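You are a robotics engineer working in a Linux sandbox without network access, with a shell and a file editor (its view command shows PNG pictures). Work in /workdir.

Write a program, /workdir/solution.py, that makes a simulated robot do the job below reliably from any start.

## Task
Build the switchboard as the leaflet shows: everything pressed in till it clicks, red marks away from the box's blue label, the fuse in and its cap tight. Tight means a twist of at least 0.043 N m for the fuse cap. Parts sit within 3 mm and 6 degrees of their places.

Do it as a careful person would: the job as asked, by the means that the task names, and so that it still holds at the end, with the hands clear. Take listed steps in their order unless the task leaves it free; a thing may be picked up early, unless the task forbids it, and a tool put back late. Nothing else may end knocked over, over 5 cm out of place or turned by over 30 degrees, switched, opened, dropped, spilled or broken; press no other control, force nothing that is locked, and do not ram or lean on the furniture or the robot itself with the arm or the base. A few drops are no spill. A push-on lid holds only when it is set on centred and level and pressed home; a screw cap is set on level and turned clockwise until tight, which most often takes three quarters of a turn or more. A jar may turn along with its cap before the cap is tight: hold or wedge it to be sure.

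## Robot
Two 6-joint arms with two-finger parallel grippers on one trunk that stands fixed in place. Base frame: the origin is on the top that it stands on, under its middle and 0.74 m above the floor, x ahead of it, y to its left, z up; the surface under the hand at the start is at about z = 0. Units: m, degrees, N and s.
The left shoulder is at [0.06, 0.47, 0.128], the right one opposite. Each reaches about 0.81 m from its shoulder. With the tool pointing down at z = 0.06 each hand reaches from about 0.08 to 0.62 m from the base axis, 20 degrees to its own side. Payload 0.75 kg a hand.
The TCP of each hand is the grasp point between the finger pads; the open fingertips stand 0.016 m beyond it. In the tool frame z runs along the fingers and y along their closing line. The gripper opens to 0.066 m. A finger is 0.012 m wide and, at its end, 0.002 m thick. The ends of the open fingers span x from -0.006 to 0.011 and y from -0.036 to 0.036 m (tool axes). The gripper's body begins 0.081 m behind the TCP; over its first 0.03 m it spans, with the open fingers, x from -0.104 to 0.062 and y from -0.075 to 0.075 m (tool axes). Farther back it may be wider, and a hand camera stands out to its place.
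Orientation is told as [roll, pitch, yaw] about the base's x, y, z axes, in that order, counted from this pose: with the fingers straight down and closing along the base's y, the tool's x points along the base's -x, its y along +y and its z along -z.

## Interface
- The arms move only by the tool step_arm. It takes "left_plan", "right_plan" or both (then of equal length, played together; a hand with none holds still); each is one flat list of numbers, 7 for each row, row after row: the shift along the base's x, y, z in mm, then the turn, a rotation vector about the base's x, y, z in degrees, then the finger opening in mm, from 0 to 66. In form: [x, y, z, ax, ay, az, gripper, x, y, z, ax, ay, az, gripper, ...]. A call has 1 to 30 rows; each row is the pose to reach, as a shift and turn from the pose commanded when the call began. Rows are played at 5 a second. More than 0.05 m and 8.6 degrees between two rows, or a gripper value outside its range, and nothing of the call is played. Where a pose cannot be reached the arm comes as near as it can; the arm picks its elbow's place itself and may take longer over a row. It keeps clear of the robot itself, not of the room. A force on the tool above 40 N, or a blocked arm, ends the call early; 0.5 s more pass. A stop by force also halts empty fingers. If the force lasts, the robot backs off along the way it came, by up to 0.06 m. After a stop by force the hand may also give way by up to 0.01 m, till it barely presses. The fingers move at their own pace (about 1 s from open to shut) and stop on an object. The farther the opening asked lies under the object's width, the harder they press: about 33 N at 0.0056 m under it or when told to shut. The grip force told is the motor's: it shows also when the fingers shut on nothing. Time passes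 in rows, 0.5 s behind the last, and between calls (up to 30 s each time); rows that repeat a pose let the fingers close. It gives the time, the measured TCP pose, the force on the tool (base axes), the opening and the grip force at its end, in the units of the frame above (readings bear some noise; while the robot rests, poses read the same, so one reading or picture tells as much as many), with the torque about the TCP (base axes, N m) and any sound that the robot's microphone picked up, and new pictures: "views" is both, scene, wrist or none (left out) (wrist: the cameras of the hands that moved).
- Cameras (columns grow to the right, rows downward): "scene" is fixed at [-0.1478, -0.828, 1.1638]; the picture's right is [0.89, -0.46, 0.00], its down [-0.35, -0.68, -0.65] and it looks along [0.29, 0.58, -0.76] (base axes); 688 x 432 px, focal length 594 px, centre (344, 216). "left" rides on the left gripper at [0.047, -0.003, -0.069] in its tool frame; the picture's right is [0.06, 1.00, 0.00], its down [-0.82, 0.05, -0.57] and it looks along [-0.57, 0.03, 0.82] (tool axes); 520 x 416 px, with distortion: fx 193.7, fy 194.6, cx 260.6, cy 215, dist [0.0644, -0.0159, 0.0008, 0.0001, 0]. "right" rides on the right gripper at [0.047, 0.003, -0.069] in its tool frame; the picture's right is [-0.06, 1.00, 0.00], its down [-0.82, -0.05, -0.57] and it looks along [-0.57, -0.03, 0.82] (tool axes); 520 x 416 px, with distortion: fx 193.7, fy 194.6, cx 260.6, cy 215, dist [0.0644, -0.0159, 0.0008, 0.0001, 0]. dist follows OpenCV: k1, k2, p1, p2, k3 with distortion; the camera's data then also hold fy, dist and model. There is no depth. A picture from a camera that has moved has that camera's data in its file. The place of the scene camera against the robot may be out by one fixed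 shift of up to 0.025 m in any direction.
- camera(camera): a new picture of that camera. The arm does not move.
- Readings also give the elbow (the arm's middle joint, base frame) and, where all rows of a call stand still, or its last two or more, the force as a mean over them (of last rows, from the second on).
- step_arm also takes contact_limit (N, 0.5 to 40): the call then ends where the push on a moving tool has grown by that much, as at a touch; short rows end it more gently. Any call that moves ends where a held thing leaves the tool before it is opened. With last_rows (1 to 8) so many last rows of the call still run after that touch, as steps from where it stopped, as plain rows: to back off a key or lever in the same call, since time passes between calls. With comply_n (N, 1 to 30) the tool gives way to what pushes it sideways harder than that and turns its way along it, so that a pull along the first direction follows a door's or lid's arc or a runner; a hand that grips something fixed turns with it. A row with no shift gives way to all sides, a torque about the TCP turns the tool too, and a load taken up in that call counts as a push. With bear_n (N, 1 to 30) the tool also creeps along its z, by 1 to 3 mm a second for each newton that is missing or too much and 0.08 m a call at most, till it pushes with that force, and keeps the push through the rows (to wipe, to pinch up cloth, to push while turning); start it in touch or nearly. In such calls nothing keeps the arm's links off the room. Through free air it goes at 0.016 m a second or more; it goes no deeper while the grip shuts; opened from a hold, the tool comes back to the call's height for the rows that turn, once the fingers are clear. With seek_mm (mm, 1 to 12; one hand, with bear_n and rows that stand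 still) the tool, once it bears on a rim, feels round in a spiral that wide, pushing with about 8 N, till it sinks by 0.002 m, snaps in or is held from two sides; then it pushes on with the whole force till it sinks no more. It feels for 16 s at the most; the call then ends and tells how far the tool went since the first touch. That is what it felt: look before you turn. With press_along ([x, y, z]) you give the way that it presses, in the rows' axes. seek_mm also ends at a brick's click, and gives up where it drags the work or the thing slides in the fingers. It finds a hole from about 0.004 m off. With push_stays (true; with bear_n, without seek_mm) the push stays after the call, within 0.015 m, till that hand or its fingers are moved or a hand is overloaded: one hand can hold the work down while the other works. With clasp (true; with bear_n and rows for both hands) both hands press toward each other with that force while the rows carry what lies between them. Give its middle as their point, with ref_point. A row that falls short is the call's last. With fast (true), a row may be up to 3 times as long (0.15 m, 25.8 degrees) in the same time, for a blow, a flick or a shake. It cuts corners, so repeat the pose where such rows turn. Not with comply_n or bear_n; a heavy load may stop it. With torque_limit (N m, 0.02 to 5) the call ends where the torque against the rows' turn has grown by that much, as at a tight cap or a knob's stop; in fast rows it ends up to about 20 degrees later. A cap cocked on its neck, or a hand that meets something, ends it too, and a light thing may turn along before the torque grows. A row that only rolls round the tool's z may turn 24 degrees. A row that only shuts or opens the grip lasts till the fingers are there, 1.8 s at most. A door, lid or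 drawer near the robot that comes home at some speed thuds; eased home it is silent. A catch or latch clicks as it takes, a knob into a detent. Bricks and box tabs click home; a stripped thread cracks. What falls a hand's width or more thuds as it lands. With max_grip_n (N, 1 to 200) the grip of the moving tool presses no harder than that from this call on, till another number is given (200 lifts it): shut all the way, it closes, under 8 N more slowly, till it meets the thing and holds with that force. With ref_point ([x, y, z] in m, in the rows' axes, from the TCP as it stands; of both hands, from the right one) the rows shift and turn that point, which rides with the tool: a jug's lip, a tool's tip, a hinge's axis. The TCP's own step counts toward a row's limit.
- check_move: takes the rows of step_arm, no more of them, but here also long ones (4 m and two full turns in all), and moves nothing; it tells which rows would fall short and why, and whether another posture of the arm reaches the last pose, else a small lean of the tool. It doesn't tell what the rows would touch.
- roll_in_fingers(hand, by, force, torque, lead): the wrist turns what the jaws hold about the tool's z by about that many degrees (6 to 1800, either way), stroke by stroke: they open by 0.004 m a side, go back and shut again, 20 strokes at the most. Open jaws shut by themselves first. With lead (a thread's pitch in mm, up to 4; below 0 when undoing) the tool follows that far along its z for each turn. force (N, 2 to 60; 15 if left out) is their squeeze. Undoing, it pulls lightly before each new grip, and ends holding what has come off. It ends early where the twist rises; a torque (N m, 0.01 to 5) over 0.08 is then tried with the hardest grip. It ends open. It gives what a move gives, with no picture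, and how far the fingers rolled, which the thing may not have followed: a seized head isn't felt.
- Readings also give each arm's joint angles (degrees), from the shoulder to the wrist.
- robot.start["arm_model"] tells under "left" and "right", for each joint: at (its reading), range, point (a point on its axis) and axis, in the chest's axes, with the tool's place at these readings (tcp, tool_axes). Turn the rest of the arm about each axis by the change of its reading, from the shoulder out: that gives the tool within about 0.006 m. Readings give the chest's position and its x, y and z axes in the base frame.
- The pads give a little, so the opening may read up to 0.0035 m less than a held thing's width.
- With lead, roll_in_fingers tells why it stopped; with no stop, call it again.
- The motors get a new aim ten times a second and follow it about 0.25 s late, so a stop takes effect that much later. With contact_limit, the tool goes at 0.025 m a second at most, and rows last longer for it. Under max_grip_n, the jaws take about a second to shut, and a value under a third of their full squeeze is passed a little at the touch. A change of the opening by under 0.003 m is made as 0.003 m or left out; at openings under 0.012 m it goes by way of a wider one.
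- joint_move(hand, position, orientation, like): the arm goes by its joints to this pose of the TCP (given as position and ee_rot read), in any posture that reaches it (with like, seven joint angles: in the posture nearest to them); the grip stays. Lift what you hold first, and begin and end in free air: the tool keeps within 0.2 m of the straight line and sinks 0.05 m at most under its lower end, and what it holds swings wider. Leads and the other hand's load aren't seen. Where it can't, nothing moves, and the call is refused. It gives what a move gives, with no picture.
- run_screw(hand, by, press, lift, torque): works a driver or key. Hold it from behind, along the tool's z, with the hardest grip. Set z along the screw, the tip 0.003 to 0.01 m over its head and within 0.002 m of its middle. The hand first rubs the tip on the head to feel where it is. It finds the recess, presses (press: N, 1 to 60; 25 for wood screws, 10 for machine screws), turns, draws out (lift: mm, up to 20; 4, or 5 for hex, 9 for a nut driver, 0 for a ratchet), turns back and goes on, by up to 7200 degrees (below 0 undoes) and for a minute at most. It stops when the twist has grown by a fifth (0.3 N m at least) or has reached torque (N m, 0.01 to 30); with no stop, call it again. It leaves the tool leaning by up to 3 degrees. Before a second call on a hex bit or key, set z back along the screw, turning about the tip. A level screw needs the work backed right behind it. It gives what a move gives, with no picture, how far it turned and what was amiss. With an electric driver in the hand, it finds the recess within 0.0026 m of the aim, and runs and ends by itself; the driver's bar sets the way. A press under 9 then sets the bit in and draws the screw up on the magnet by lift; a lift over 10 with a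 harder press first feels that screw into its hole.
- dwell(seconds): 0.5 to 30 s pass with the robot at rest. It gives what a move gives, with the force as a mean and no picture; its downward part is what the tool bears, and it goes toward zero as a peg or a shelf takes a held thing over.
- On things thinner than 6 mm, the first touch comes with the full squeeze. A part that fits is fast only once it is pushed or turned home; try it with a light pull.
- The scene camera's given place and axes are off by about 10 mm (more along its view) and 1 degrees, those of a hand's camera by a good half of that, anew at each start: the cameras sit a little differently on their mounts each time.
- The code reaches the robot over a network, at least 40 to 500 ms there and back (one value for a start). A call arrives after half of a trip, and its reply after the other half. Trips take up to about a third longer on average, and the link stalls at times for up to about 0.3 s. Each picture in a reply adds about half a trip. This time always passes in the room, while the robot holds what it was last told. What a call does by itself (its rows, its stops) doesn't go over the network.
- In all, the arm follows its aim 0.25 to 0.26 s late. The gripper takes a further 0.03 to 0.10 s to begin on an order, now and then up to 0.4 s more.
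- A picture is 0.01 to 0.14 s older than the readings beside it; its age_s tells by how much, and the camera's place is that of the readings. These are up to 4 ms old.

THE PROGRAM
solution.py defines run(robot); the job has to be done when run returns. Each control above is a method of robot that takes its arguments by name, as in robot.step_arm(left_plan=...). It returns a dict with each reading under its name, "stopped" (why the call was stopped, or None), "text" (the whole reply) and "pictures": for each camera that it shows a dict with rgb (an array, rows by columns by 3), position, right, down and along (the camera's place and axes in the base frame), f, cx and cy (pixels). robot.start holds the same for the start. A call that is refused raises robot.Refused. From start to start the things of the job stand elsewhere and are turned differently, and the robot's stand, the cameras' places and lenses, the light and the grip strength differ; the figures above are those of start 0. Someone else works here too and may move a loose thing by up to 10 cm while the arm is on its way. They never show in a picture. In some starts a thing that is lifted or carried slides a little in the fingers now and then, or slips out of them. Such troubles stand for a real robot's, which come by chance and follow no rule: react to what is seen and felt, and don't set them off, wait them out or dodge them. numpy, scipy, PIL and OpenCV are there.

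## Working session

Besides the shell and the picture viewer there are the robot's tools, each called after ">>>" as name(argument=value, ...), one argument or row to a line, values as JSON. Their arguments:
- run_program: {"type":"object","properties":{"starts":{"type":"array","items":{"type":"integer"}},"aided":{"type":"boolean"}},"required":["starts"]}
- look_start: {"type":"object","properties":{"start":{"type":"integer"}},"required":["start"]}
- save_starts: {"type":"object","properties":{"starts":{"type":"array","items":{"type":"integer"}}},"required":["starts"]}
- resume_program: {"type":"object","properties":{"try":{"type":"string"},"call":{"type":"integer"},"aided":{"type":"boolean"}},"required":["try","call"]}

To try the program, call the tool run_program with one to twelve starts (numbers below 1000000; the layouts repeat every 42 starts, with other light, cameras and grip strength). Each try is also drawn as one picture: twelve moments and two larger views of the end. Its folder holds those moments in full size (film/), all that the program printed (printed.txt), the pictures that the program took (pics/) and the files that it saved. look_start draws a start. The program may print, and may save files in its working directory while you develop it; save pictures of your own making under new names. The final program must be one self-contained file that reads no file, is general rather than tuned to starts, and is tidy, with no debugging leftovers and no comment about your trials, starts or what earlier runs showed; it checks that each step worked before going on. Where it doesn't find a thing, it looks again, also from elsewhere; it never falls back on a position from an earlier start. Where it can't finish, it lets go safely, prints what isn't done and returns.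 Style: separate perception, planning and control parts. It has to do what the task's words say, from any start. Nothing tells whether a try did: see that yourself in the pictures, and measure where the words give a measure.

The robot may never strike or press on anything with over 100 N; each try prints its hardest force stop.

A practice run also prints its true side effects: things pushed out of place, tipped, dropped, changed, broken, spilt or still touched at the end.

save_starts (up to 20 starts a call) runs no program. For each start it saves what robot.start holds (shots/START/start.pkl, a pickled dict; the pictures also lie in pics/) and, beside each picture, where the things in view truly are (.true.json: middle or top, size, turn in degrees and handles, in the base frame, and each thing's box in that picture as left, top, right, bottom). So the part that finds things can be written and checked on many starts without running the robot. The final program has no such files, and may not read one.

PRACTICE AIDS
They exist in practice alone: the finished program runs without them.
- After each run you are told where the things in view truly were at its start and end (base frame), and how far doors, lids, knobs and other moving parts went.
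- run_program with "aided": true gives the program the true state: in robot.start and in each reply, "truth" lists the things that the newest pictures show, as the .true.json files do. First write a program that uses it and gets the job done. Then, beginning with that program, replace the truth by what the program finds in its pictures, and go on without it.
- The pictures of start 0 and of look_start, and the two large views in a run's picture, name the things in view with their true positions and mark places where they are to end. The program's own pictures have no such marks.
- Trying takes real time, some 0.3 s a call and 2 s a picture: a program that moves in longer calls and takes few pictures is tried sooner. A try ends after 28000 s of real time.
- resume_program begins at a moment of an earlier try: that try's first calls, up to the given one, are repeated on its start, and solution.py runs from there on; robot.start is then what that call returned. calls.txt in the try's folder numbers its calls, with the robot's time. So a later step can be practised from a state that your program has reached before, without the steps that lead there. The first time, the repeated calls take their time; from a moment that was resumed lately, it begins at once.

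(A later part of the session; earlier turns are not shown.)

```bash
cd /workdir; cat src/60_job.py
```

```text
# ======================================================================================================
# The job
# ======================================================================================================

HALF_TURNS, ANY_TURN = (planar(0, 0, np.arange(0, 360, step) * DEG) for step in (180, 30))
PRESS_FORCES = (10, 15, 20, 24, 28, 32, 35, 35)
PRESS_SPOTS = {'switch': [(0, 0, 33.5)], 'fuse holder': [(0, 0, NECK_TOP)], 'pilot light': [(0, 0, 32)],
               'bell push': [(0, 0, 33.3)], 'regulator': [(0, -9, FACE_HEIGHT)], 'socket': [(0, 0, FACE_HEIGHT)],
               'frame': [(x, 0, 8) for x in (0, 30, -30)], 'knob': [(0, 0, KNOB_HEIGHT)]}
KIT = [kind for kind, _ in SLOTS] + ['frame', 'frame', 'knob', 'fuse', 'fuse cap']


class Job:
    """The leaflet's steps, each tried again where it goes wrong."""

    def __init__(self, robot):
        self.worker = Worker(robot)
        self.world, self.planner = self.worker.world, self.worker.planner
        self.fitted, self.twists, self.earlier_clicks = {}, [], 0

    def candidates(self, kind):
        """The loose parts that lie on the box and may be of this kind, or else that seem to be, or else that may be."""
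        parts = [thing for thing in self.world.things if kind in thing.kinds and thing not in self.fitted.values()
                 and (thing.kind == kind or thing.kind_margin < SURE)]
        in_the_way = [part for part in parts if part.fallen and apply(part.pose, part.shape.middle)[2] > 30]
        return in_the_way or [part for part in parts if part.kind == kind and part.kind_margin > SURE / 3] or parts

    def all_known(self, kind):
        """Whether the map holds as many parts with this kind's outline as the kit has."""
        kinds = LOOKALIKES[kind][0]
        return sum(thing.kind in kinds for thing in self.world.things) >= sum(other in kinds for other in KIT)

    def choose(self, kind):
        """A loose part that is surely of this kind."""
        worker = self.worker
        if not self.all_known(kind):
            worker.search(kind, lambda: self.all_known(kind))
        if not self.candidates(kind):
            for thing in self.world.things:
                if kind in thing.kinds and thing.parent is None:
                    thing.forget_votes()
        for _ in range(20):
            if not self.candidates(kind) and not worker.search(kind, lambda: self.candidates(kind)):
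                break
            part = min(self.candidates(kind), key=lambda part: (
                part.parent is None, -part.certainty, -(part.parent or part).best_fit))
            if part.certainty < SURE and part.parent is None:
                worker.inspect(part, SURE)
            if part.kind == kind and part.certainty > SURE / 2 and part in self.world.things:
                return part
            if part in self.world.things and (part.certainty < SURE / 2 or part.fallen):
                worker.bring(part)
        raise Missing(f'no {kind} was found')

    def settle(self, part, pose, doubt):
        """Finds how high a part sits in the box, which is thought to be at a pose. Tells whether it was seen."""
        worker, world = self.worker, self.world
        world.put(part, pose, spread((0.3, 0.3, doubt), 0.5), world.box)
        return world.measure(worker.look_at_box(worker.busy), part)

    def leave(self, name, *guesses):
        """Lets go of the load in the box, and makes sure that it is there."""
        self.fitted[name] = self.worker.load
        self.worker.release(8)
        self.world.put(self.fitted[name], guesses[0][0], spread(1, 1), self.world.box)
        self.worker.rise(self.worker.busy, 25)
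        self.verify(name, *guesses)

    def verify(self, name, *guesses):
        """Makes sure that a part is in the box, at one of these (pose, doubt) pairs."""
        part, tried = self.fitted[name], []
        while not any(self.settle(part, *guess) for guess in guesses):
            middle = apply(self.world.pose_of(part), part.shape.high * Z)
            if len(tried) > 1 or not self.worker.look_at(middle, tried, without=[part]):
                self.forget(name)

    def forget(self, name):
        part = self.fitted.pop(name)
        self.world.lose(part, self.world.pose_of(part)[:3, 3])
        raise Trouble(f'the {part.kind} is not where it was left')

    def fit_module(self, number):
        kind, seat = SLOTS[number]
        worker, world = self.worker, self.world
        if number not in self.fitted:
            part = self.choose(kind)
            spins = HALF_TURNS[:part.shape.turns]
            goals = np.array([shift(height * Z) @ seat @ spin for height in (5, 9, 13) for spin in spins])
            goal = worker.bring(part, world.box, goals, np.repeat([0, 0.7, 2], len(spins)))
            stop = goal[2, 3] - seat[2, 3]
            height = worker.insert(world.box, goal, BODY_HEIGHT - stop, (10, 12, 14, 17, 20, 20))
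            note('  let go at', height + stop)  #D
            self.leave(number, (shift(height * Z) @ goal, 4), (shift((1 - stop) * Z) @ goal, 1.5))
            note('  rest', mm(inverse(seat) @ part.pose))  #D
            if not world.face_is_right(part):
                del self.fitted[number]
                part.forget_votes()
                worker.bring(part)
                raise Trouble(f'what was taken for the {kind} has another face')
        self.press_home(number, seat @ planar(0, 0, np.pi * (self.fitted[number].pose[0, 0] < 0)))

    def clicked(self):
        return self.worker.clicks() > self.earlier_clicks

    def press_home(self, name, seat):
        """Presses a part till it clicks. Unless it does so, or sits flush after all, it counts as loose."""
        part = self.fitted[name]
        for spot in (3 * PRESS_SPOTS[part.kind])[:3]:
            if not self.clicked():
                self.worker.push_home(part, spot, part.pose[2, 3] - seat[2, 3] + 1, PRESS_FORCES)
                seen = self.settle(part, seat, 1.5) or self.settle(part, shift(5 * Z) @ seat, 4)
                note('  pushed', part.kind, seen, self.clicked(), mm(inverse(seat) @ part.pose))  #D
        if not self.clicked() and part.pose[2, 3] - seat[2, 3] > 0.8:
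            del self.fitted[name]
            raise Trouble(f'the {part.kind} did not click')
        note('  SEATED', name, part.kind, self.clicked(), mm(inverse(seat) @ part.pose))  #D
        self.world.put(part, seat, spread(0.2, 0.3), self.world.box)

    def press_on(self, name, kind, host, seats, entry):
        """Sets a frame or the knob on and presses it home, in the grip or else with the fingertips."""
        worker, world = self.worker, self.world
        in_box = inverse(world.box.pose) @ world.pose_of(host)
        if name not in self.fitted:
            goal = worker.bring(self.choose(kind), host, seats, np.zeros(len(seats)))
            worker.insert(host, goal, entry, (8, 10), 1.3)
            if not self.clicked():
                worker.bear(worker.busy, worker.hand_for(host, goal), PRESS_FORCES)
            self.leave(name, (in_box @ goal, 1.5))
        self.press_home(name, max(in_box @ seats, key=lambda seat: seat[:3, 0] @ self.fitted[name].pose[:3, 0]))

    def fit_frame(self, number):
        self.press_on(f'frame {number}', 'frame', self.world.box, FRAME_SEATS[number] @ HALF_TURNS, 9)

    def fit_knob(self):
        self.press_on('knob', 'knob', self.fitted[REGULATOR], FACE_SEAT[None], SHAFT_TOP - FACE_HEIGHT)

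    def fit_fuse(self):
        worker, world, holder = self.worker, self.world, self.fitted[HOLDER]
        if 'fuse' in self.fitted:
            return self.verify('fuse', (holder.pose @ FUSE_SEAT, 1))
        part = self.choose('fuse')
        ends = np.array([np.eye(4), rigid(turn(np.pi * Y), 32 * Z)])
        goals = (shift(2 * Z) @ FUSE_SEAT @ ANY_TURN[:, None] @ ends).reshape(-1, 4, 4)
        goal = worker.bring(part, holder, goals, np.zeros(len(goals)))
        if goal[2, 2] < 0:
            goal = goal @ ends[1]
            world.put(part, part.pose @ ends[1], IN_HAND, part.parent)
        worker.insert(holder, goal, NECK_TOP - goal[2, 3], lead_in=1.8)
        self.leave('fuse', (holder.pose @ FUSE_SEAT, 1))
        note('  SEATED fuse', mm(inverse(holder.pose @ FUSE_SEAT) @ part.pose))  #D

    def plan_stroke(self, grips, hands):
        """The hand for a stroke of the cap, its first pose in the holder's frame, and the number of steps."""
        holder = self.fitted[HOLDER]
        inside = [self.fitted[name] for name in (HOLDER, 'fuse', 'cap') if name in self.fitted]
        hand, poses = self.planner.stroke(self.world.pose_of(holder) @ CAP_ON_NECK, grips, hands, inside)
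        note('  stroke', hand, len(poses) * 8, poses[0][:3, 2])  #D
        return hand, CAP_ON_NECK @ poses[0], len(poses) - 1

    def seat_cap(self):
        """Sets the cap on its neck and keeps hold of it. Tells by how many steps it can be turned in that grip."""
        worker, holder, cap = self.worker, self.fitted[HOLDER], self.choose('fuse cap')
        worker.bring(cap, holder, CAP_ON_NECK @ ANY_TURN, np.zeros(len(ANY_TURN)))
        hand, grip, steps = self.plan_stroke([inverse(cap.pose)], [cap.parent])
        goal = shift(-Z) @ grip @ cap.pose
        worker.travel(hand, shift(HOVER * Z) @ worker.hand_for(holder, goal))
        worker.look(hand)
        worker.insert(holder, goal, 13, lead_in=1.8)
        self.fitted['cap'], self.twists, worker.load = cap, [], None
        self.world.put(cap, holder.pose @ CAP_ON_NECK, spread(0.5, 1), self.world.box)
        return steps

    def regrip_cap(self):
        hand, grip, steps = self.plan_stroke(TURNING_GRIPS, HANDS)
        if not self.worker.grip_cap(self.fitted[HOLDER], grip, hand):
            self.worker.leave_cap()
            self.forget('cap')
        return steps

    def fit_cap(self):
        worker, holder, tight = self.worker, self.fitted[HOLDER], False
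        while not tight:
            if len(self.twists) * TURNING_STEP > 6 * 2 * np.pi:
                raise Trouble('the cap does not get tight')
            steps = self.regrip_cap() if 'cap' in self.fitted else self.seat_cap()
            try:
                tight = worker.turn_cap(self.world.pose_of(holder)[:3, 3], steps, self.twists)
            finally:
                worker.leave_cap()
        cap, seat = self.fitted['cap'], holder.pose @ FACE_SEAT
        self.verify('cap', (seat, 1.5))
        note('  SEATED cap', len(self.twists) * 8, mm(inverse(seat) @ cap.pose))  #D
        if cap.pose[2, 3] - seat[2, 3] > 1.2:
            raise Trouble('the cap is tight but stands proud')

    def persist(self, step):
        """Tries a step till it works. Gives None then, or else the last trouble."""
        self.earlier_clicks, tries, last = self.worker.clicks(), 9, None
        while tries > 0:
            try:
                if last:
                    self.worker.recover()
                step()
                return None
            except self.worker.troubles as trouble:
                note('TROUBLE', trouble)  #D
                last, tries = trouble, tries - (4 if isinstance(trouble, Missing) else 1)
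        return last

    def steps(self):
        """The leaflet's steps, each with its name."""
        yield 'finding the parts', self.worker.survey
        for number, (kind, _) in enumerate(SLOTS):
            yield f'module {number + 1} ({kind})', functools.partial(self.fit_module, number)
        for number in range(len(FRAME_SEATS)):
            yield f'cover frame {number + 1}', functools.partial(self.fit_frame, number)
        yield from (('knob', self.fit_knob), ('fuse', self.fit_fuse), ('fuse cap', self.fit_cap))

    def work(self, steps):
        """Takes the steps in their order, as far as they work, and leaves the hands clear."""
        for done, (_, step) in enumerate(steps):
            trouble = self.persist(step)
            if trouble:
                print(f'Stopped: {trouble}. Not done:', ', '.join(name for name, _ in steps[done:]))
                break
            checkpoint(str(len(steps) - done - 1), self)  #D
        self.worker.withdraw()


def run(robot):
    job = Job(robot)
    job.work(list(job.steps()))
```

```bash
cd /workdir; cat src/00_head.py src/10_geometry.py; cat src/35_world.py | head -330
```

```text
"""Builds the switchboard of the leaflet with two soft arms and their hand cameras.

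Lengths are in mm and angles in radians, except at the robot's interface. Poses are 4 x 4 matrices.
"""
import contextlib
import functools
import itertools

import cv2
import numpy as np
from scipy import ndimage
from scipy.optimize import least_squares
from scipy.spatial import ConvexHull
from scipy.spatial.transform import Rotation

DEG = np.pi / 180
X, Y, Z = np.eye(3)


class Trouble(Exception):
    """A step didn't work out."""


class Missing(Trouble):
    """A part was sought everywhere in vain."""
# ======================================================================================================
# Geometry
# ======================================================================================================

def turn(vector):
    """Rotation matrices of rotation vectors."""
    vector = np.asarray(vector, float)
    return Rotation.from_rotvec(vector.reshape(-1, 3)).as_matrix().reshape(vector.shape + (3,))


def rotvec(matrix):
    return Rotation.from_matrix(matrix).as_rotvec()


def rigid(rotation=np.eye(3), place=(0, 0, 0)):
    pose = np.zeros(np.broadcast_shapes(np.shape(rotation)[:-2], np.shape(place)[:-1]) + (4, 4))
    pose[..., :3, :3], pose[..., :3, 3], pose[..., 3, 3] = rotation, place, 1
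    return pose


def shift(vector):
    return rigid(place=vector)


def planar(x, y, yaw, z=0):
    x, y, yaw, z = np.broadcast_arrays(x, y, yaw, z)
    return rigid(turn(yaw[..., None] * Z), np.stack([x, y, z], -1))


def inverse(pose):
    back = np.swapaxes(pose[..., :3, :3], -1, -2)
    return rigid(back, -(back @ pose[..., :3, 3:])[..., 0])


def apply(pose, points):
    """Points (n x 3, or a single one) carried by a pose or by each of a stack of poses."""
    offset = pose[..., :3, 3] if np.ndim(points) == 1 else pose[..., None, :3, 3]
    return np.asarray(points, float) @ np.swapaxes(pose[..., :3, :3], -1, -2) + offset


def twist(change):
    """The pose of a small change: a shift and a rotation vector."""
    change = np.asarray(change, float)
    return rigid(turn(change[..., 3:]), change[..., :3])


def untwist(pose):
    return np.concatenate([pose[..., :3, 3], rotvec(pose[..., :3, :3])], -1)


def adjoint(pose):
    """Takes a small change from a pose's own axes to its parent's."""
    rotation = pose[:3, :3]
    return np.block([[rotation, np.cross(pose[:3, 3], rotation.T).T], [np.zeros((3, 3)), rotation]])


def blend(first, last, shares):
    """Poses on the straight way between two."""
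    shares = np.asarray(shares, float)[..., None]
    swing = rotvec(last[:3, :3] @ first[:3, :3].T)
    return rigid(turn(shares * swing) @ first[:3, :3], first[:3, 3] + shares * (last[:3, 3] - first[:3, 3]))


def norm(vectors):
    return np.sqrt(np.einsum('...i,...i', vectors, vectors))


def unit(vectors):
    return vectors / (norm(vectors)[..., None] + 1e-12)


def heading(vector):
    return np.arctan2(vector[..., 1], vector[..., 0])


def angle_between(first, second):
    return np.arccos(np.clip((unit(first) * unit(second)).sum(-1), -1, 1))


def lattice(*axes):
    return np.stack(np.meshgrid(*axes, indexing='ij'), -1).reshape(-1, len(axes)).astype(float)


# ======================================================================================================
# The robot's build
# ======================================================================================================

HANDS = ('left', 'right')
SIDE = {'left': 1, 'right': -1}
SHOULDER = {hand: np.array([60, 470 * SIDE[hand], 128.0]) for hand in HANDS}
UPPER_ARM, FOREARM, HAND_LENGTH = np.array([59.45, 0, 300]), 300.0, 199.8
JOINT_RANGE = np.array([[-175, 175], [-104, 70], [2, 178], [-175, 175], [-105, 126], [-175, 175]]) * DEG
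DOWN = np.diag([-1.0, 1, -1])
OPEN = 66.0

# Edges of a finger, told from the plane of its pad: the tip's two corners and the ways back from them.
TIP_FRONT, TIP_REAR = np.array([7.685, 0.254, 16.06]), np.array([-2.148, -0.157, 14.87])
EDGE_FRONT, EDGE_REAR = np.array([0.183, 0.485, -1]), np.array([-0.374, 0.105, -1])
TIP = np.array([2.8, 0, 15.5])
CAMERA_MOUNT = {
    hand: rigid(Rotation.from_matrix([[0.06 * s, -0.8168, -0.5738], [0.9982, 0.049 * s, 0.0342 * s],
                                      [0, -0.5748, 0.8183]]).as_matrix(), (46.8, -2.75 * s, -68.5))
    for hand, s in SIDE.items()}


def chain(hand, joints):
    """The tool's pose and the places of elbow and wrist at these joint angles."""
    angle = np.moveaxis(np.asarray(joints, float), -1, 0)[..., None]
    roll = -SIDE[hand] * Z
    rotation = turn(angle[0] * roll) @ turn(angle[1] * Y)
    elbow = SHOULDER[hand] + rotation @ UPPER_ARM
    rotation = rotation @ turn(angle[2] * Y)
    wrist = elbow + rotation[..., 2] * FOREARM
    rotation = rotation @ turn(angle[3] * roll) @ turn(angle[4] * Y) @ turn(angle[5] * roll)
    return rigid(rotation, wrist + rotation[..., 2] * HAND_LENGTH), elbow, wrist


def solve_joints(hand, pose):
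    """Joint angles, elbow up, for tool poses. Beyond its reach the arm is left straight."""
    sign, upper = -SIDE[hand], norm(UPPER_ARM)
    wrist = pose[..., :3, 3] - pose[..., :3, 2] * HAND_LENGTH - SHOULDER[hand]
    azimuth, crank = heading(wrist), np.arctan2(UPPER_ARM[0], UPPER_ARM[2])
    bend = np.arccos(np.clip((norm(wrist) ** 2 - upper ** 2 - FOREARM ** 2) / (2 * upper * FOREARM), -1, 1))
    lean = (np.arctan2(norm(wrist[..., :2]), wrist[..., 2])
            - np.arctan2(FOREARM * np.sin(bend), upper + FOREARM * np.cos(bend)))
    rest = turn(-(lean + bend)[..., None] * Y) @ turn(-azimuth[..., None] * Z) @ pose[..., :3, :3]
    return np.stack([sign * azimuth, lean - crank, bend + crank,
                     sign * np.arctan2(rest[..., 1, 2], rest[..., 0, 2]),
                     np.arccos(np.clip(rest[..., 2, 2], -1, 1)),
                     sign * np.arctan2(rest[..., 2, 1], -rest[..., 2, 0])], -1)


def gravity_load(hand, joints):
    """The links' weight about each joint, in units of one link at 100 mm."""
    pose, elbow, wrist = chain(hand, joints)
    middles = [(SHOULDER[hand] + elbow) / 2, (elbow + wrist) / 2, wrist + 80 * pose[..., :3, 2]]
    across = turn(-SIDE[hand] * joints[..., :1] * Z)[..., 1]
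    along = unit(wrist - elbow) * -SIDE[hand]
    pitch = (turn(joints[..., 3:4] * along) @ across[..., None])[..., 0]
    load = np.zeros(np.shape(joints))
    for joint, point, axis, first in ((1, SHOULDER[hand], across, 0), (2, elbow, across, 1),
                                      (3, wrist, along, 2), (4, wrist, pitch, 2)):
        load[..., joint] = sum((np.cross(m - point, -Z) * axis).sum(-1) for m in middles[first:]) / 100
    return load
# ======================================================================================================
# Perception: the map of the things, and the arms' errors
# ======================================================================================================

def spread(shifts, turns):
    """A covariance from standard deviations in mm and degrees."""
    return np.diag(np.r_[np.broadcast_to(shifts, 3), np.broadcast_to(turns, 3) * DEG] ** 2.0)


def turned(covariance, rotation):
    """A covariance in its parent's axes, told in those of a frame that is turned so."""
    both_parts = np.kron(np.eye(2), rotation[:3, :3].T)
    return both_parts @ covariance @ both_parts.T


# An arm's errors: its joints' zeros, the flex of joints 2 to 5, the pose of its base and that of its hand.
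ARM_DOUBT = np.r_[np.array([1.2, 1.2, 1, 2.2, 2.2, 3, 0.12, 0.12, 0.4, 0.4]) * DEG,
                  5, 5, 4, np.full(3, 0.9 * DEG), 0.8, 0.5, 0.8, np.full(3, 0.3 * DEG)]
ARM_DRIFT = np.r_[np.array([0.01, 0.01, 0.01, 0.02, 0.02, 0.02]) * DEG, np.zeros(4), 0.05, 0.05, 0.05, np.zeros(9)]
HAND_OFFSET = np.array([0.9, 0, 0.6, 0, -0.2 * DEG, 0])
PICTURE_NOISE = spread(0.15, 0.07)
SLIDE, TUMBLE = spread((4, 0.7, 4), (2, 10, 2)), spread((3, 3, 5), (10, 10, 6))
NUDGE = spread((1.5, 1.5, 0.2), (0.3, 0.3, 3))
SURE, MOST_VOTES = 60, 150


def ways_round(turns, height=None):
    """The ways in which a part fits its own outline: turned about its axis and, given its height, end for end."""
    ways = planar(0, 0, np.arange(turns) * 2 * np.pi / turns)
    return ways if height is None else np.concatenate([ways, ways @ rigid(turn(np.pi * Y), height * Z)])


# Kinds that share an outline, and the ways round in which they fit it.
LOOKALIKES = {kind: (kinds, ways) for kinds, ways in (
    (NARROW, ways_round(2)), (WIDE, ways_round(4)), (['knob'], ways_round(18, 16.1)), (['fuse cap'], ways_round(1, 17.8)),
    (['box'], ways_round(2)), (['frame'], ways_round(1)), (['fuse'], ways_round(1)), (['block'], ways_round(1))) for kind in kinds}
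# What a patch of colour may be: its classes, its height, its least and greatest area, and the kinds.
CLUES = [((WHITE,), 22, 110, 4200, ('fuse holder', 'regulator')), ((WARM,), 10, 500, 3800, ('frame', 'block')),
         ((DARK, SLATE, RED), 12, 170, 1300, ('knob', 'fuse cap')), ((WHITE,), 4, 50, 330, ('fuse',))]


class Thing:
    """A part. Its pose is told from its parent: the table (None), another thing, or a hand."""

    def __init__(self, kind, cells, fallen):
        self.kind, self.cells = kind, cells
        self.pose, self.parent, self.seen_in, self.best_fit, self.fallen = np.eye(4), None, None, 0.0, fallen
        self.kinds, self.ways = LOOKALIKES[kind]
        self.way = 0
        self.forget_votes()

    @property
    def shape(self):
        return SHAPES[self.kind]

    @property
    def kind_margin(self):
        best = np.sort(self.votes.max(1))
        return best[-1] - best[-2] if len(best) > 1 else np.inf

    @property
    def turn_margin(self):
        votes = self.votes[self.kinds.index(self.kind)]
        unlike = (self.ways[:, 2, 2] < 0) | (self.ways[:, 1, 1] < 0.2) & (self.shape.turns == 1)
        return votes[self.way] - votes[unlike].max(initial=-np.inf)

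    @property
    def certainty(self):
        return min(self.kind_margin, self.turn_margin)

    def forget_votes(self):
        self.votes = np.zeros((len(self.kinds), 1)) - 1000 * (self.ways[:, 2, 2] < 0) * (not self.fallen)

    def ballot(self, view, seen, others):
        """How far each kind and way round falls behind the best in one picture, where the thing is seen so."""
        support = variant_support(view, [(SHAPES[kind], seen @ way) for kind in self.kinds for way in self.ways], others)
        support -= support.max()
        return MOST_VOTES * np.tanh(support / MOST_VOTES).reshape(self.votes.shape)


class World:
    """One Kalman filter over the arms' errors and the things' poses, fed by the hand cameras."""

    def __init__(self):
        count = len(ARM_DOUBT)
        self.errors = {hand: np.r_[np.zeros(count - 6), HAND_OFFSET] for hand in HANDS}
        self.arm_cells = {hand: np.arange(count) + count * k for k, hand in enumerate(HANDS)}
        self.covariance = np.diag(np.tile(ARM_DOUBT, 2) ** 2)
        self.mounts, self.things, self.box = dict(CAMERA_MOUNT), [], None
        self.last_loss, self.riddles, self.fuse_in_block = None, [], True

    def hand_pose(self, hand, joints, errors=None):
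        """Where the hand truly is at these joint readings."""
        errors = self.errors[hand] if errors is None else errors
        flex = np.zeros(errors.shape[:-1] + (6,))
        flex[..., 1:5] = errors[..., 6:10]
        pose = chain(hand, joints + errors[..., :6] + flex * gravity_load(hand, joints))[0]
        return self._base(hand, errors) @ pose @ twist(errors[..., 16:])

    def joints_for(self, hand, poses):
        """The joint readings at which the hand is truly at these poses."""
        errors = self.errors[hand]
        joints = solve_joints(hand, inverse(self._base(hand, errors)) @ poses @ inverse(twist(errors[16:]))) - errors[:6]
        return joints - np.r_[0, errors[6:10], 0] * gravity_load(hand, joints)

    @staticmethod
    def _base(hand, errors):
        return shift(SHOULDER[hand]) @ twist(errors[..., 10:16]) @ shift(-SHOULDER[hand])

    def camera(self, view):
        return self.hand_pose(view.hand, view.joints) @ self.mounts[view.hand]

    def pose_of(self, thing):
        """The pose on the table of a thing that isn't held."""
        return thing.pose if thing.parent is None else self.pose_of(thing.parent) @ thing.pose

    def standing(self):
        return [thing for thing in self.things if thing.parent not in HANDS]

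    def add(self, kind, pose, covariance=None, parent=None, fallen=False):
        taken = {thing.cells[0] for thing in self.things}
        first = next(cell for cell in itertools.count(2 * len(ARM_DOUBT), 6) if cell not in taken)
        self.covariance = np.pad(self.covariance, (0, max(0, first + 6 - len(self.covariance))))
        thing = Thing(kind, np.arange(first, first + 6), fallen)
        self.things.append(thing)
        self.put(thing, pose, covariance, parent, fallen)
        return thing

    def put(self, thing, pose, covariance=None, parent=None, fallen=False):
        """Starts a thing's pose anew. The covariance is in the parent's axes; by default it lies on the table."""
        if covariance is None:
            covariance = spread((25, 25, 0.25), (0.4, 0.4, 25))
        thing.pose, thing.parent, thing.fallen = pose, parent, fallen
        self.covariance[thing.cells] = self.covariance[:, thing.cells] = 0
        self.loosen(thing, covariance)

    def loosen(self, thing, covariance):
        free = np.r_[np.ones(5), 1 if thing.shape.turns < 12 else 0.01]
        self.covariance[np.ix_(thing.cells, thing.cells)] += turned(covariance, thing.pose) * np.outer(free, free)

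    def remove(self, thing):
        self.things = [other for other in self.things if thing not in (other, other.parent)]

    def lose(self, thing, place):
        self.remove(thing)
        self.last_loss = place * (1, 1, 0)

    def forget_certainty(self):
        """Keeps the estimates but not the trust in them, so that the first pictures can be weighed again."""
        self.covariance[:] = 0
        for cells in self.arm_cells.values():
            self.covariance[cells, cells] = ARM_DOUBT ** 2
        self.put(self.box, self.box.pose, spread((25, 25, 0.05), (0.03, 0.03, 10)))

    def in_camera(self, view, thing):
        if thing.parent == view.hand:
            return inverse(self.mounts[view.hand]) @ thing.pose
        return inverse(self.camera(view)) @ self.pose_of(thing)

    def scene(self, view, without=()):
        """The things and the robot's footings as (shape, pose in the camera's frame) pairs."""
        back = inverse(self.camera(view))
        return [(thing.shape, self.in_camera(view, thing) if thing.parent == view.hand else back @ self.pose_of(thing))
                for thing in self.things if thing not in without and thing.parent in (view.hand, None, *self.things)
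                ] + [(shape, back @ pose) for shape, pose in FOOTINGS]

    def _sensitivity(self, view, thing, seen):
        """How a thing's pose in the camera's frame goes with the filter's state, and the noise beside that."""
        slope = np.zeros((6, len(self.covariance)))
        slope[:, thing.cells] = np.eye(6)
        distance = norm(apply(seen, thing.shape.middle))
        blur, sight = distance / view.focal[0], unit(apply(seen, thing.shape.middle)) @ seen[:3, :3]
        noise = spread(0.05 + 0.15 * blur, (0.04 + 0.25 * blur) / thing.shape.radius / DEG)
        noise[:3, :3] += np.outer(sight, sight) * (0.25 * blur * distance / thing.shape.radius) ** 2
        if thing.parent not in HANDS:
            if thing.parent is not None:
                slope[:, thing.parent.cells] = adjoint(inverse(thing.pose))
            errors = self.errors[view.hand]
            nudged = self.hand_pose(view.hand, view.joints, errors + 1e-5 * np.eye(len(errors)))
            moves = untwist(inverse(self.hand_pose(view.hand, view.joints)) @ nudged).T / 1e-5
            lever = adjoint(inverse(self.mounts[view.hand] @ seen))
            slope[:, self.arm_cells[view.hand]] = -lever @ moves
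            noise += lever @ PICTURE_NOISE @ lever.T
        return slope, noise

    def doubt(self, view, thing):
        """The covariance of a thing's pose in the camera's frame."""
        slope, noise = self._sensitivity(view, thing, self.in_camera(view, thing))
        return slope @ self.covariance @ slope.T + 2 * noise

    def _correct(self, view, thing, fit):
        expected = self.in_camera(view, thing)
        slope, noise = self._sensitivity(view, thing, expected)
        shared = self.covariance @ slope.T
        gain = np.linalg.inv(np.eye(6) + fit.information @ (slope @ shared + noise))
        change = shared @ gain @ (fit.information @ untwist(inverse(expected) @ fit.pose) + fit.pull)
        self.covariance -= shared @ gain @ fit.information @ shared.T
        self.covariance = (self.covariance + self.covariance.T) / 2
        for hand, cells in self.arm_cells.items():
            self.errors[hand] = self.errors[hand] + change[cells]
        for other in self.things:
            other.pose = other.pose @ twist(change[other.cells])
        thing.seen_in, thing.best_fit = view, max(thing.best_fit, fit.score)

    def _vote(self, view, thing, fit, others):
        """Weighs the kinds and ways round that a thing may have. Where it takes over another, it tells the turn."""
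        if thing.certainty > 3 * MOST_VOTES:
            return None
        thing.votes += thing.ballot(view, fit.pose, others)
        if thing.votes.max() < thing.votes[thing.kinds.index(thing.kind), thing.way] + 0.5:
            return None
        kind, thing.way = np.unravel_index(thing.votes.argmax(), thing.votes.shape)
        spin = thing.ways[thing.way]
        thing.kind, thing.pose, thing.ways = thing.kinds[kind], thing.pose @ spin, inverse(spin) @ thing.ways
        change = adjoint(inverse(spin))
        self.covariance[thing.cells] = change @ self.covariance[thing.cells]
        self.covariance[:, thing.cells] = self.covariance[:, thing.cells] @ change.T
        return spin

    def measure(self, view, thing, guess=None, search=None):
        """Fits a thing where it is expected, or at a guess. Where that holds, the filter learns from it."""
        others, up = self.scene(view, [thing]), self.camera(view)[2, :3]
        if guess is None:
            guess = self.in_camera(view, thing)
        fit = EdgeFit(view, thing.shape, guess, self.doubt(view, thing) if search is None else search, others, up)
        if fit.score > 0.3:
            spin = self._vote(view, thing, fit, others) if thing.parent is None else None
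            if spin is not None:
                nearby = turned(spread(1, (1, 1, 8 if thing.kind == 'knob' else 1)), np.eye(3))
                fit = EdgeFit(view, thing.shape, fit.pose @ spin, nearby, others, up)
        likeness = Likeness(view, thing.shape, fit.pose, others)
        found = (fit.score > 0.45 and likeness.inside > 0.12 and fit.score + likeness.inside / 2 > 0.8
                 and fit.length > (12 if thing.kind == 'fuse' else 25))
        note('   measure', thing.kind, found, 'score', fit.score, 'len', int(fit.length), 'in', likeness.inside, 'shown', likeness.shown, 'd', untwist(inverse(self.in_camera(view, thing)) @ fit.pose) / [1, 1, 1, DEG, DEG, DEG]) if VERBOSE or not found else 0  #D
        if found:
            askew = mark_angle(view, fit.pose) if thing.kind == 'knob' else None
            if askew is not None:
                note('   mark', askew / DEG, untwist(inverse(self.in_camera(view, thing)) @ fit.pose)[5] / DEG + askew / DEG)  #D
                fit.turn_by(askew)
            self._correct(view, thing, fit)
        return found

    def face_is_right(self, part):
        """Whether the last picture of a part in the box bears out its kind and the side of its mark."""
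        view = part.seen_in
        votes = part.ballot(view, self.in_camera(view, part), self.scene(view, [part]))
        note('  face', part.kind, votes.round().tolist(), part.way)  #D
        return votes[part.kinds.index(part.kind), part.way] > -SURE

    def measure_contents(self, view):
        """Measures the parts in the box that are in view. Tells whether most are where they should be."""
        parts = [part for part in self.things if part.parent is self.box
                 and Likeness(view, part.shape, self.in_camera(view, part), self.scene(view, [part])).shown > 0.2]
        return sum(self.measure(view, part) for part in parts) > max(len(parts) / 2, 1)

    def track(self, view, thing):
        """Measures a held part, which may have slid, or a fallen one, which may lie tilted.

        It is taken to do so only where that fits the picture clearly better.
        """
        self.loosen(thing, spread(0.1, 0.1))
        guess, others, up = self.in_camera(view, thing), self.scene(view, [thing]), self.camera(view)[2, :3]
        play, known = TUMBLE if thing.fallen else SLIDE, self.doubt(view, thing)
        still, *moved = (EdgeFit(view, thing.shape, guess, known + scale * turned(play, thing.pose), others, up)
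                         for scale in (0, 0.1, 1))
        best = max(moved, key=lambda fit: fit.score)
        if best.score < 0.72 or best.score < still.score + 0.08 + 0.4 * (1 - best.score):
            return self.measure(view, thing)
        note('   SLID', thing.kind, thing.fallen, still.score, best.score, mm(inverse(guess) @ best.pose))  #D
        self.loosen(thing, play)
        return self.measure(view, thing, best.pose, turned(play, thing.pose) / 25)

    def prepare(self, view):
        view.hide_fingers(self.mounts[view.hand])
        cells = self.arm_cells[view.hand]
        self.covariance[cells, cells] += ARM_DRIFT ** 2

    def sweep(self, view, reach=420, lost=None):
        """Checks all loose things in a picture, drops those that are gone and adds those that are new.

        Parts like a lost kind may rest in any way.
        """
        doubted = []
        for thing in sorted(self.things, key=lambda thing: -thing.shape.radius):
            if thing.parent is not None or thing not in self.things:
                continue
            seen = self.in_camera(view, thing)
            if norm(seen[:3, 3]) > reach + 2 * thing.shape.radius or apply(seen, thing.shape.corners)[:, 2].max() < 50:
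                continue
            likeness = Likeness(view, thing.shape, seen, self.scene(view, [thing]))
            if likeness.shown < {'box': 0.06, 'frame': 0.25}.get(thing.kind, 0.7):
                continue
            if (self.track if thing.fallen else self.measure)(view, thing) or thing is self.box:
                continue
            if likeness.bare > 0.75:
                note('  gone', thing.kind, thing.pose[:3, 3])  #D
                self.lose(thing, thing.pose[:3, 3])
                continue
            self.loosen(thing, NUDGE)
            if likeness.inside < 0.6 or not self.measure(view, thing):
                doubted.append(thing)
        self.discover(view, doubted, reach, lost)

    def unexplained(self, view, without=()):
        """The pixels' classes, with -1 where a known thing or a finger shows."""
        mask = np.zeros(view.labels.shape, np.uint8)
        for shape, pose in self.scene(view, without)[:-len(FOOTINGS)]:
            for corners in shape.solids:
                corners = apply(pose, corners)
                if corners[:, 2].min() > 10:
                    cv2.fillConvexPoly(mask, cv2.convexHull(np.rint(view.project(corners)).astype(np.int32)), 1)
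        return np.where((cv2.dilate(mask, np.ones((5, 5), np.uint8)) > 0) | view.hidden, -1, view.labels)

    def patches(self, view, labels, classes, height, reach):
        """The patches of these classes on the table: each one's middle, area, share of table round it, and
        whether it is cut off by a finger or the picture's edge."""
        camera, out_of_sight = self.camera(view), np.pad(view.hidden[2:-2, 2:-2], 2, constant_values=True)
        mask = cv2.morphologyEx(np.isin(labels, classes).astype(np.uint8), cv2.MORPH_OPEN, np.ones((2, 2), np.uint8))
        numbers = ndimage.label(mask)[0]
        for number, area in enumerate(ndimage.find_objects(numbers), 1):
            area = tuple(slice(max(part.start - 6, 0), part.stop + 6) for part in area)
            patch = numbers[area] == number
            if patch.sum() < 25:
                continue
            rays = view.rays(np.argwhere(patch)[:, ::-1] + (area[1].start, area[0].start)) @ camera[:3, :3].T
            depth = (camera[2, 3] - height) / np.maximum(-rays[:, 2], 0.05)
            middle = np.average(camera[:3, 3] + rays * depth[:, None], axis=0, weights=depth ** 3)
            ring = labels[area][ndimage.binary_dilation(patch, iterations=5) & ~patch]
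            cut = out_of_sight[area][ndimage.binary_dilation(patch, iterations=2)].sum() > 8
            distance = norm(middle - camera[:3, 3])
```

```bash
cd /workdir; sed -n 330,520p src/35_world.py; cat dev/e; cat dev/build.py
```

```text
            distance = norm(middle - camera[:3, 3])
            if distance < min(reach, 2.2 * (camera[2, 3] - height)) and -90 < middle[0] < 740:
                yield middle, (depth ** 3).sum() / (camera[2, 3] - height) / view.focal.prod(), np.mean(ring <= TABLE), cut

    def discover(self, view, doubted, reach, lost):
        labels, fallen = self.unexplained(view, doubted), LOOKALIKES[lost][0] if lost else ()
        for classes, height, least, most, kinds in CLUES[:None if lost == 'fuse' else -1]:
            for seed, area, free, cut in list(self.patches(view, labels, classes, height, reach)):
                room = min(norm(seed[:2] - base) - radius for base, radius in FEET)
                if not least < area < most or free < 0.25 or room < 0:
                    continue
                self.riddles += [seed] if room > 15 else []
                if cut and 'frame' not in kinds:
                    continue
                camera = self.camera(view)
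                options = [match_template(view, labels, camera, SHAPES[kind], rest, seed, 8 + SHAPES[kind].radius / 2)
                           + (kind,) for kind in kinds for rest in likely_rests(kind, kind in fallen)]
                options.sort(key=lambda option: -option[0])
                for worth, pose, kind in options[:2]:
                    if worth > max(0.5 * least, 0.75 * options[0][0]) and self._adopt(view, kind, pose, doubted, kind in fallen):
                        labels = self.unexplained(view, doubted)
                        break

    def _adopt(self, view, kind, pose, doubted, fallen):
        """Takes a guessed thing into the map if its edges and colours bear it out."""
        camera, shape, others = self.camera(view), SHAPES[kind], self.scene(view, doubted)
        search = turned(spread((2.5, 2.5, 1.5), (0.7, 0.7, 170 / shape.radius)), pose)
        fit = EdgeFit(view, shape, inverse(camera) @ pose, search, others, camera[2, :3])
        likeness = Likeness(view, shape, fit.pose, others)
        middle = apply(camera @ fit.pose, shape.middle)
        clashes = [thing for thing in self.standing() if thing.kind != 'frame' != kind
                   and thing.shape.distance(apply(inverse(self.pose_of(thing)), middle)) < 0.4 * min(shape.high - shape.low)
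                   or thing.kind == 'frame' == kind and norm(self.pose_of(thing)[:3, 3] - middle) < 40]
        good = (fit.score > 0.5 and likeness.inside > 0.55 and fit.score + likeness.inside > 1.3
                and likeness.around > 0.6 and likeness.shown > (0.55 if kind == 'frame' else 0.85))
        note('  adopt?', kind, good, middle.round(), 'score', fit.score, 'in', likeness.inside, 'around', likeness.around, 'shown', likeness.shown, len(clashes)) if VERBOSE or good else 0  #D
        if not good or any(thing not in doubted for thing in clashes):
            return False
        for thing in clashes:
            self.remove(thing)
        thing = self.add(kind, pose, fallen=fallen)
        if not self.measure(view, thing, fit.pose, search / 4):
            self.remove(thing)
            return False
        if kind == 'block' and self.fuse_in_block:
            self.add('fuse', FUSE_IN_BLOCK, spread(0.5, 1.5), thing)
        return True

    def gaps_about(self, place, cell=2.0):
        """A function that tells how far points near a place are from the table and the things; below zero inside them."""
        corner, size = place * (1, 1, 0) - (170, 170, 5), np.array([171, 171, 56])
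        points = lattice(*map(np.arange, size)) * cell + corner
        solid = points[:, 2] < 0
        for shape, pose in [(thing.shape, self.pose_of(thing)) for thing in self.standing()] + FOOTINGS:
            if norm(pose[:2, 3] - place[:2]) < 200 + shape.radius:
                local = apply(inverse(pose), points)
                near = np.flatnonzero(((local > shape.low) & (local < shape.high)).all(1))
                solid[near] |= shape.gap(local[near]) < 0
        solid = solid.reshape(size)
        gaps = cell * np.where(solid, 0.5 - ndimage.distance_transform_edt(solid), ndimage.distance_transform_edt(~solid) - 0.5)
        return lambda some: gaps[tuple(np.moveaxis(np.clip(np.rint((some - corner) / cell).astype(int), 0, size - 1), -1, 0))]

    def guess_fallen(self, views, kind, place, room):
        """The best pose for a part that lies anyhow near a place, on or against other things, or None.

        room tells how far points are from what is unknown.
        """
        fallen_case(self, views, (kind, place))  #D
        shape, gaps, random = SHAPES[kind], self.gaps_about(place), np.random.default_rng(0)
        places = random.uniform((-130, -130, 0), (130, 130, 95), (400000, 3)) + place * (1, 1, 0)
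        places = places[(gaps(places) > 0) & (gaps(places) < min(1.5 * shape.radius, 40)) & (room(places) > 15)]
        if len(views) < 3 or len(places) < 1000:
            return None
        backdrops = [Backdrop(view, self.camera(view), self.scene(view)) for view in views]
        poses, worths = fit_to_backdrops(backdrops, shape, places, gaps, random)
        if kind in ('knob', 'fuse cap'):
            level = np.concatenate([shape.rests[:1], planar(0, 0, np.arange(0, 180, 22.5) * DEG) @ shape.rests[1]])
            level = rigid(level[:, :3, :3], apply(poses[worths.argmax()], shape.middle)) @ shift(-shape.middle)
            poses, worths = np.concatenate([poses, level]), np.r_[worths, np.full(len(level), worths.max())]
        search = spread(1, 50 / shape.radius)
        edges = np.mean([[EdgeFit(view, shape, inverse(self.camera(view)) @ pose, search, self.scene(view), self.camera(view)[2, :3]).score
                          for pose in poses] for view in views[-5:]], 0)
        best = np.argmax(edges + np.minimum(worths, 1) / 3)
        note('  FALLEN?', kind, len(views), worths[best], edges[best], 'middle', apply(poses[best], shape.middle), 'tilt', np.arccos(poses[best, 2, 2]) / DEG)  #D
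        return poses[best] if worths[best] > 0.05 and edges[best] > 0.35 else None

    def add_fallen(self, kind, pose, views):
        """Takes a fallen part into the map if most of these pictures bear it out."""
        if SHAPES[kind].turns == 12:
            pose = pose @ planar(0, 0, heading(-pose[2, :3]))
        thing = self.add(kind, pose, spread(1.5, 100 / SHAPES[kind].radius), fallen=True)
        if sum(self.track(view, thing) for view in views) <= len(views) / 2 or thing.best_fit < 0.75:
            self.remove(thing)

    def open_riddles(self):
        """The places where patches were seen that no known thing explains, those seen most often first."""
        seeds, places = np.reshape(self.riddles, (-1, 3)), []
        for thing in self.standing():
            seeds = seeds[thing.shape.distance(apply(inverse(self.pose_of(thing)), seeds)) > 12]
        while len(seeds):
            near = norm(seeds[:, None] - seeds) < 20
            group = near[near.sum(1).argmax()]
            places.append(seeds[group].mean(0))
            seeds = seeds[norm(seeds - places[-1]) > 45]
        return places

    def refind_box(self, view):
        """Looks for the box, with all that is in it, round where it was."""
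        parts = [thing for thing in self.things if self.box in (thing, thing.parent)]
        camera, before = self.camera(view), self.box.pose
        shape = Shape([(paint, apply(inverse(before) @ self.pose_of(part), corners)) for part in parts
                       for paint, corners in zip(part.shape.paints, part.shape.solids)], [], spacing=3.0)
        labels = np.where(view.hidden, -1, view.labels)
        pose = match_template(view, labels, camera, shape, np.eye(4), before[:3, 3], 110)[1]
        pose = pose @ planar(0, 0, np.pi * (pose[:3, 0] @ before[:3, 0] < 0))
        fit = EdgeFit(view, shape, inverse(camera) @ pose, spread((5, 5, 3), (1, 1, 3)), [], camera[2, :3])
        note('  refind', fit.score, mm(inverse(before) @ pose))  #D
        if fit.score < 0.55:
            return False
        self.put(self.box, pose, spread((15, 15, 0.05), (0.03, 0.03, 8)))
        for thing in self.things:
            if thing.parent is None and thing is not self.box and self.box.shape.distance(apply(inverse(pose), thing.pose[:3, 3])) < 5:
                self.remove(thing)
        return self.measure(view, self.box, fit.pose, spread(1, 0.5))

    def find_box(self, view):
        """The best fit of the box to the greatest patch of its plate's colour, as (worth, pose), or None."""
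        labels = np.where(view.hidden, -1, view.labels)
        patches = [patch for patch in self.patches(view, labels, (SLATE,), PLATE_TOP, 600)
                   if 4000 < patch[1] < 35000 and 60 < patch[0][0] < 600]
        if patches:
            seed = max(patches, key=lambda patch: patch[1])[0]
            return match_template(view, labels, self.camera(view), SHAPES['box'], np.eye(4), seed, 50)

    def fix_box(self, view, pose):
        """Fits the box from a rough pose in this picture. Neighbouring fits are tried, as its slots repeat."""
        camera, shape = self.camera(view), SHAPES['box']
        others = self.scene(view, [thing for thing in self.things if self.box in (thing, thing.parent)])
        search = spread((5, 5, 8), (3, 3, 3))
        fits = [EdgeFit(view, shape, inverse(camera) @ pose @ planar(x, 0, yaw), search, others, camera[2, :3])
                for x, yaw in ((0, 0), (-12, 0), (12, 0), (0, np.pi))[:3 if self.box else 4]]
        best = max(fits, key=lambda fit: fit.score)
        note('  fix_box', [round(float(f.score), 2) for f in fits])  #D
        if best.score < 0.55:
            return False
        if self.box is None:
            flat = camera @ best.pose
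            self.box = self.add('box', planar(*flat[:2, 3], heading(flat[:, 0])), spread((40, 40, 0.05), (0.03, 0.03, 15)))
        return self.measure(view, self.box, best.pose, spread(1, 0.5))


FEET = [(np.zeros(2), 55)] + [(SHOULDER[hand][:2], 100) for hand in HANDS]


def likely_rests(kind, fallen):
    """The ways of resting that look different: those in which parts are laid out, or all."""
    rests = SHAPES[kind].rests
    if kind == 'fuse':
        return rests[1:]
    if len(rests) == 6:
        return [rests[k] for k in ((0, 1, 3, 5) if fallen else (0, 1) if kind in NARROW else (0,))]
    return rests[:2 if fallen else 1]


def learn_world(world, views):
    """Finds the box, learns the arms' errors from it, and then maps the other things."""
    for view in views:
        world.prepare(view)
    guesses = [(*guess, view) for view in views for guess in [world.find_box(view)] if guess]
    guesses.sort(key=lambda guess: -guess[0])
    good = []
    for worth, pose, view in guesses:
        if world.box is not None:
            if sum(other.hand == view.hand for other in good) > 1:
                pose = world.box.pose
            else:
                pose = world.find_box(view)[1]
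                pose = pose @ planar(0, 0, np.pi * (pose[:3, 0] @ world.box.pose[:3, 0] < 0))
                if norm(pose[:3, 3] - world.box.pose[:3, 3]) > 110 or pose[:3, 0] @ world.box.pose[:3, 0] < 0.9:
                    continue
        if worth > 6000 and world.fix_box(view, pose):
            good.append(view)
    if {view.hand for view in good} != set(HANDS):
        return False
    seen = [world.in_camera(view, world.box) for view in good]
    world.forget_certainty()
    for view, guess in zip(good, seen):
        world.measure(view, world.box, guess, spread(2, 1))
    return True
#!/bin/bash
cd /workdir; python -c "import sys; sys.path.insert(0,'/workdir/dev'); from ed import *; exec(sys.stdin.read())"
import glob,sys
def source(dev=True,job=None):
    fs=sorted(glob.glob('/workdir/src/[0-9]*.py')); t='\n\n'.join(open(f).read() for f in fs)
    if not dev: return ''.join(l for l in t.splitlines(True) if not l.rstrip().endswith('#D'))
    return "import os; os.environ['OMP_NUM_THREADS']=os.environ['OPENBLAS_NUM_THREADS']='1'\n"+t+(open(job).read() if job else '')+'\n'+open('/workdir/dev/devtail.py').read()
if __name__=='__main__':
    a=sys.argv[1:]; t=source(a[:1]!=['final'],a[0] if a and a[0]!='final' else None); compile(t,'solution.py','exec'); open('/workdir/solution.py','w').write(t); print(t.count('\n'),'lines')
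```

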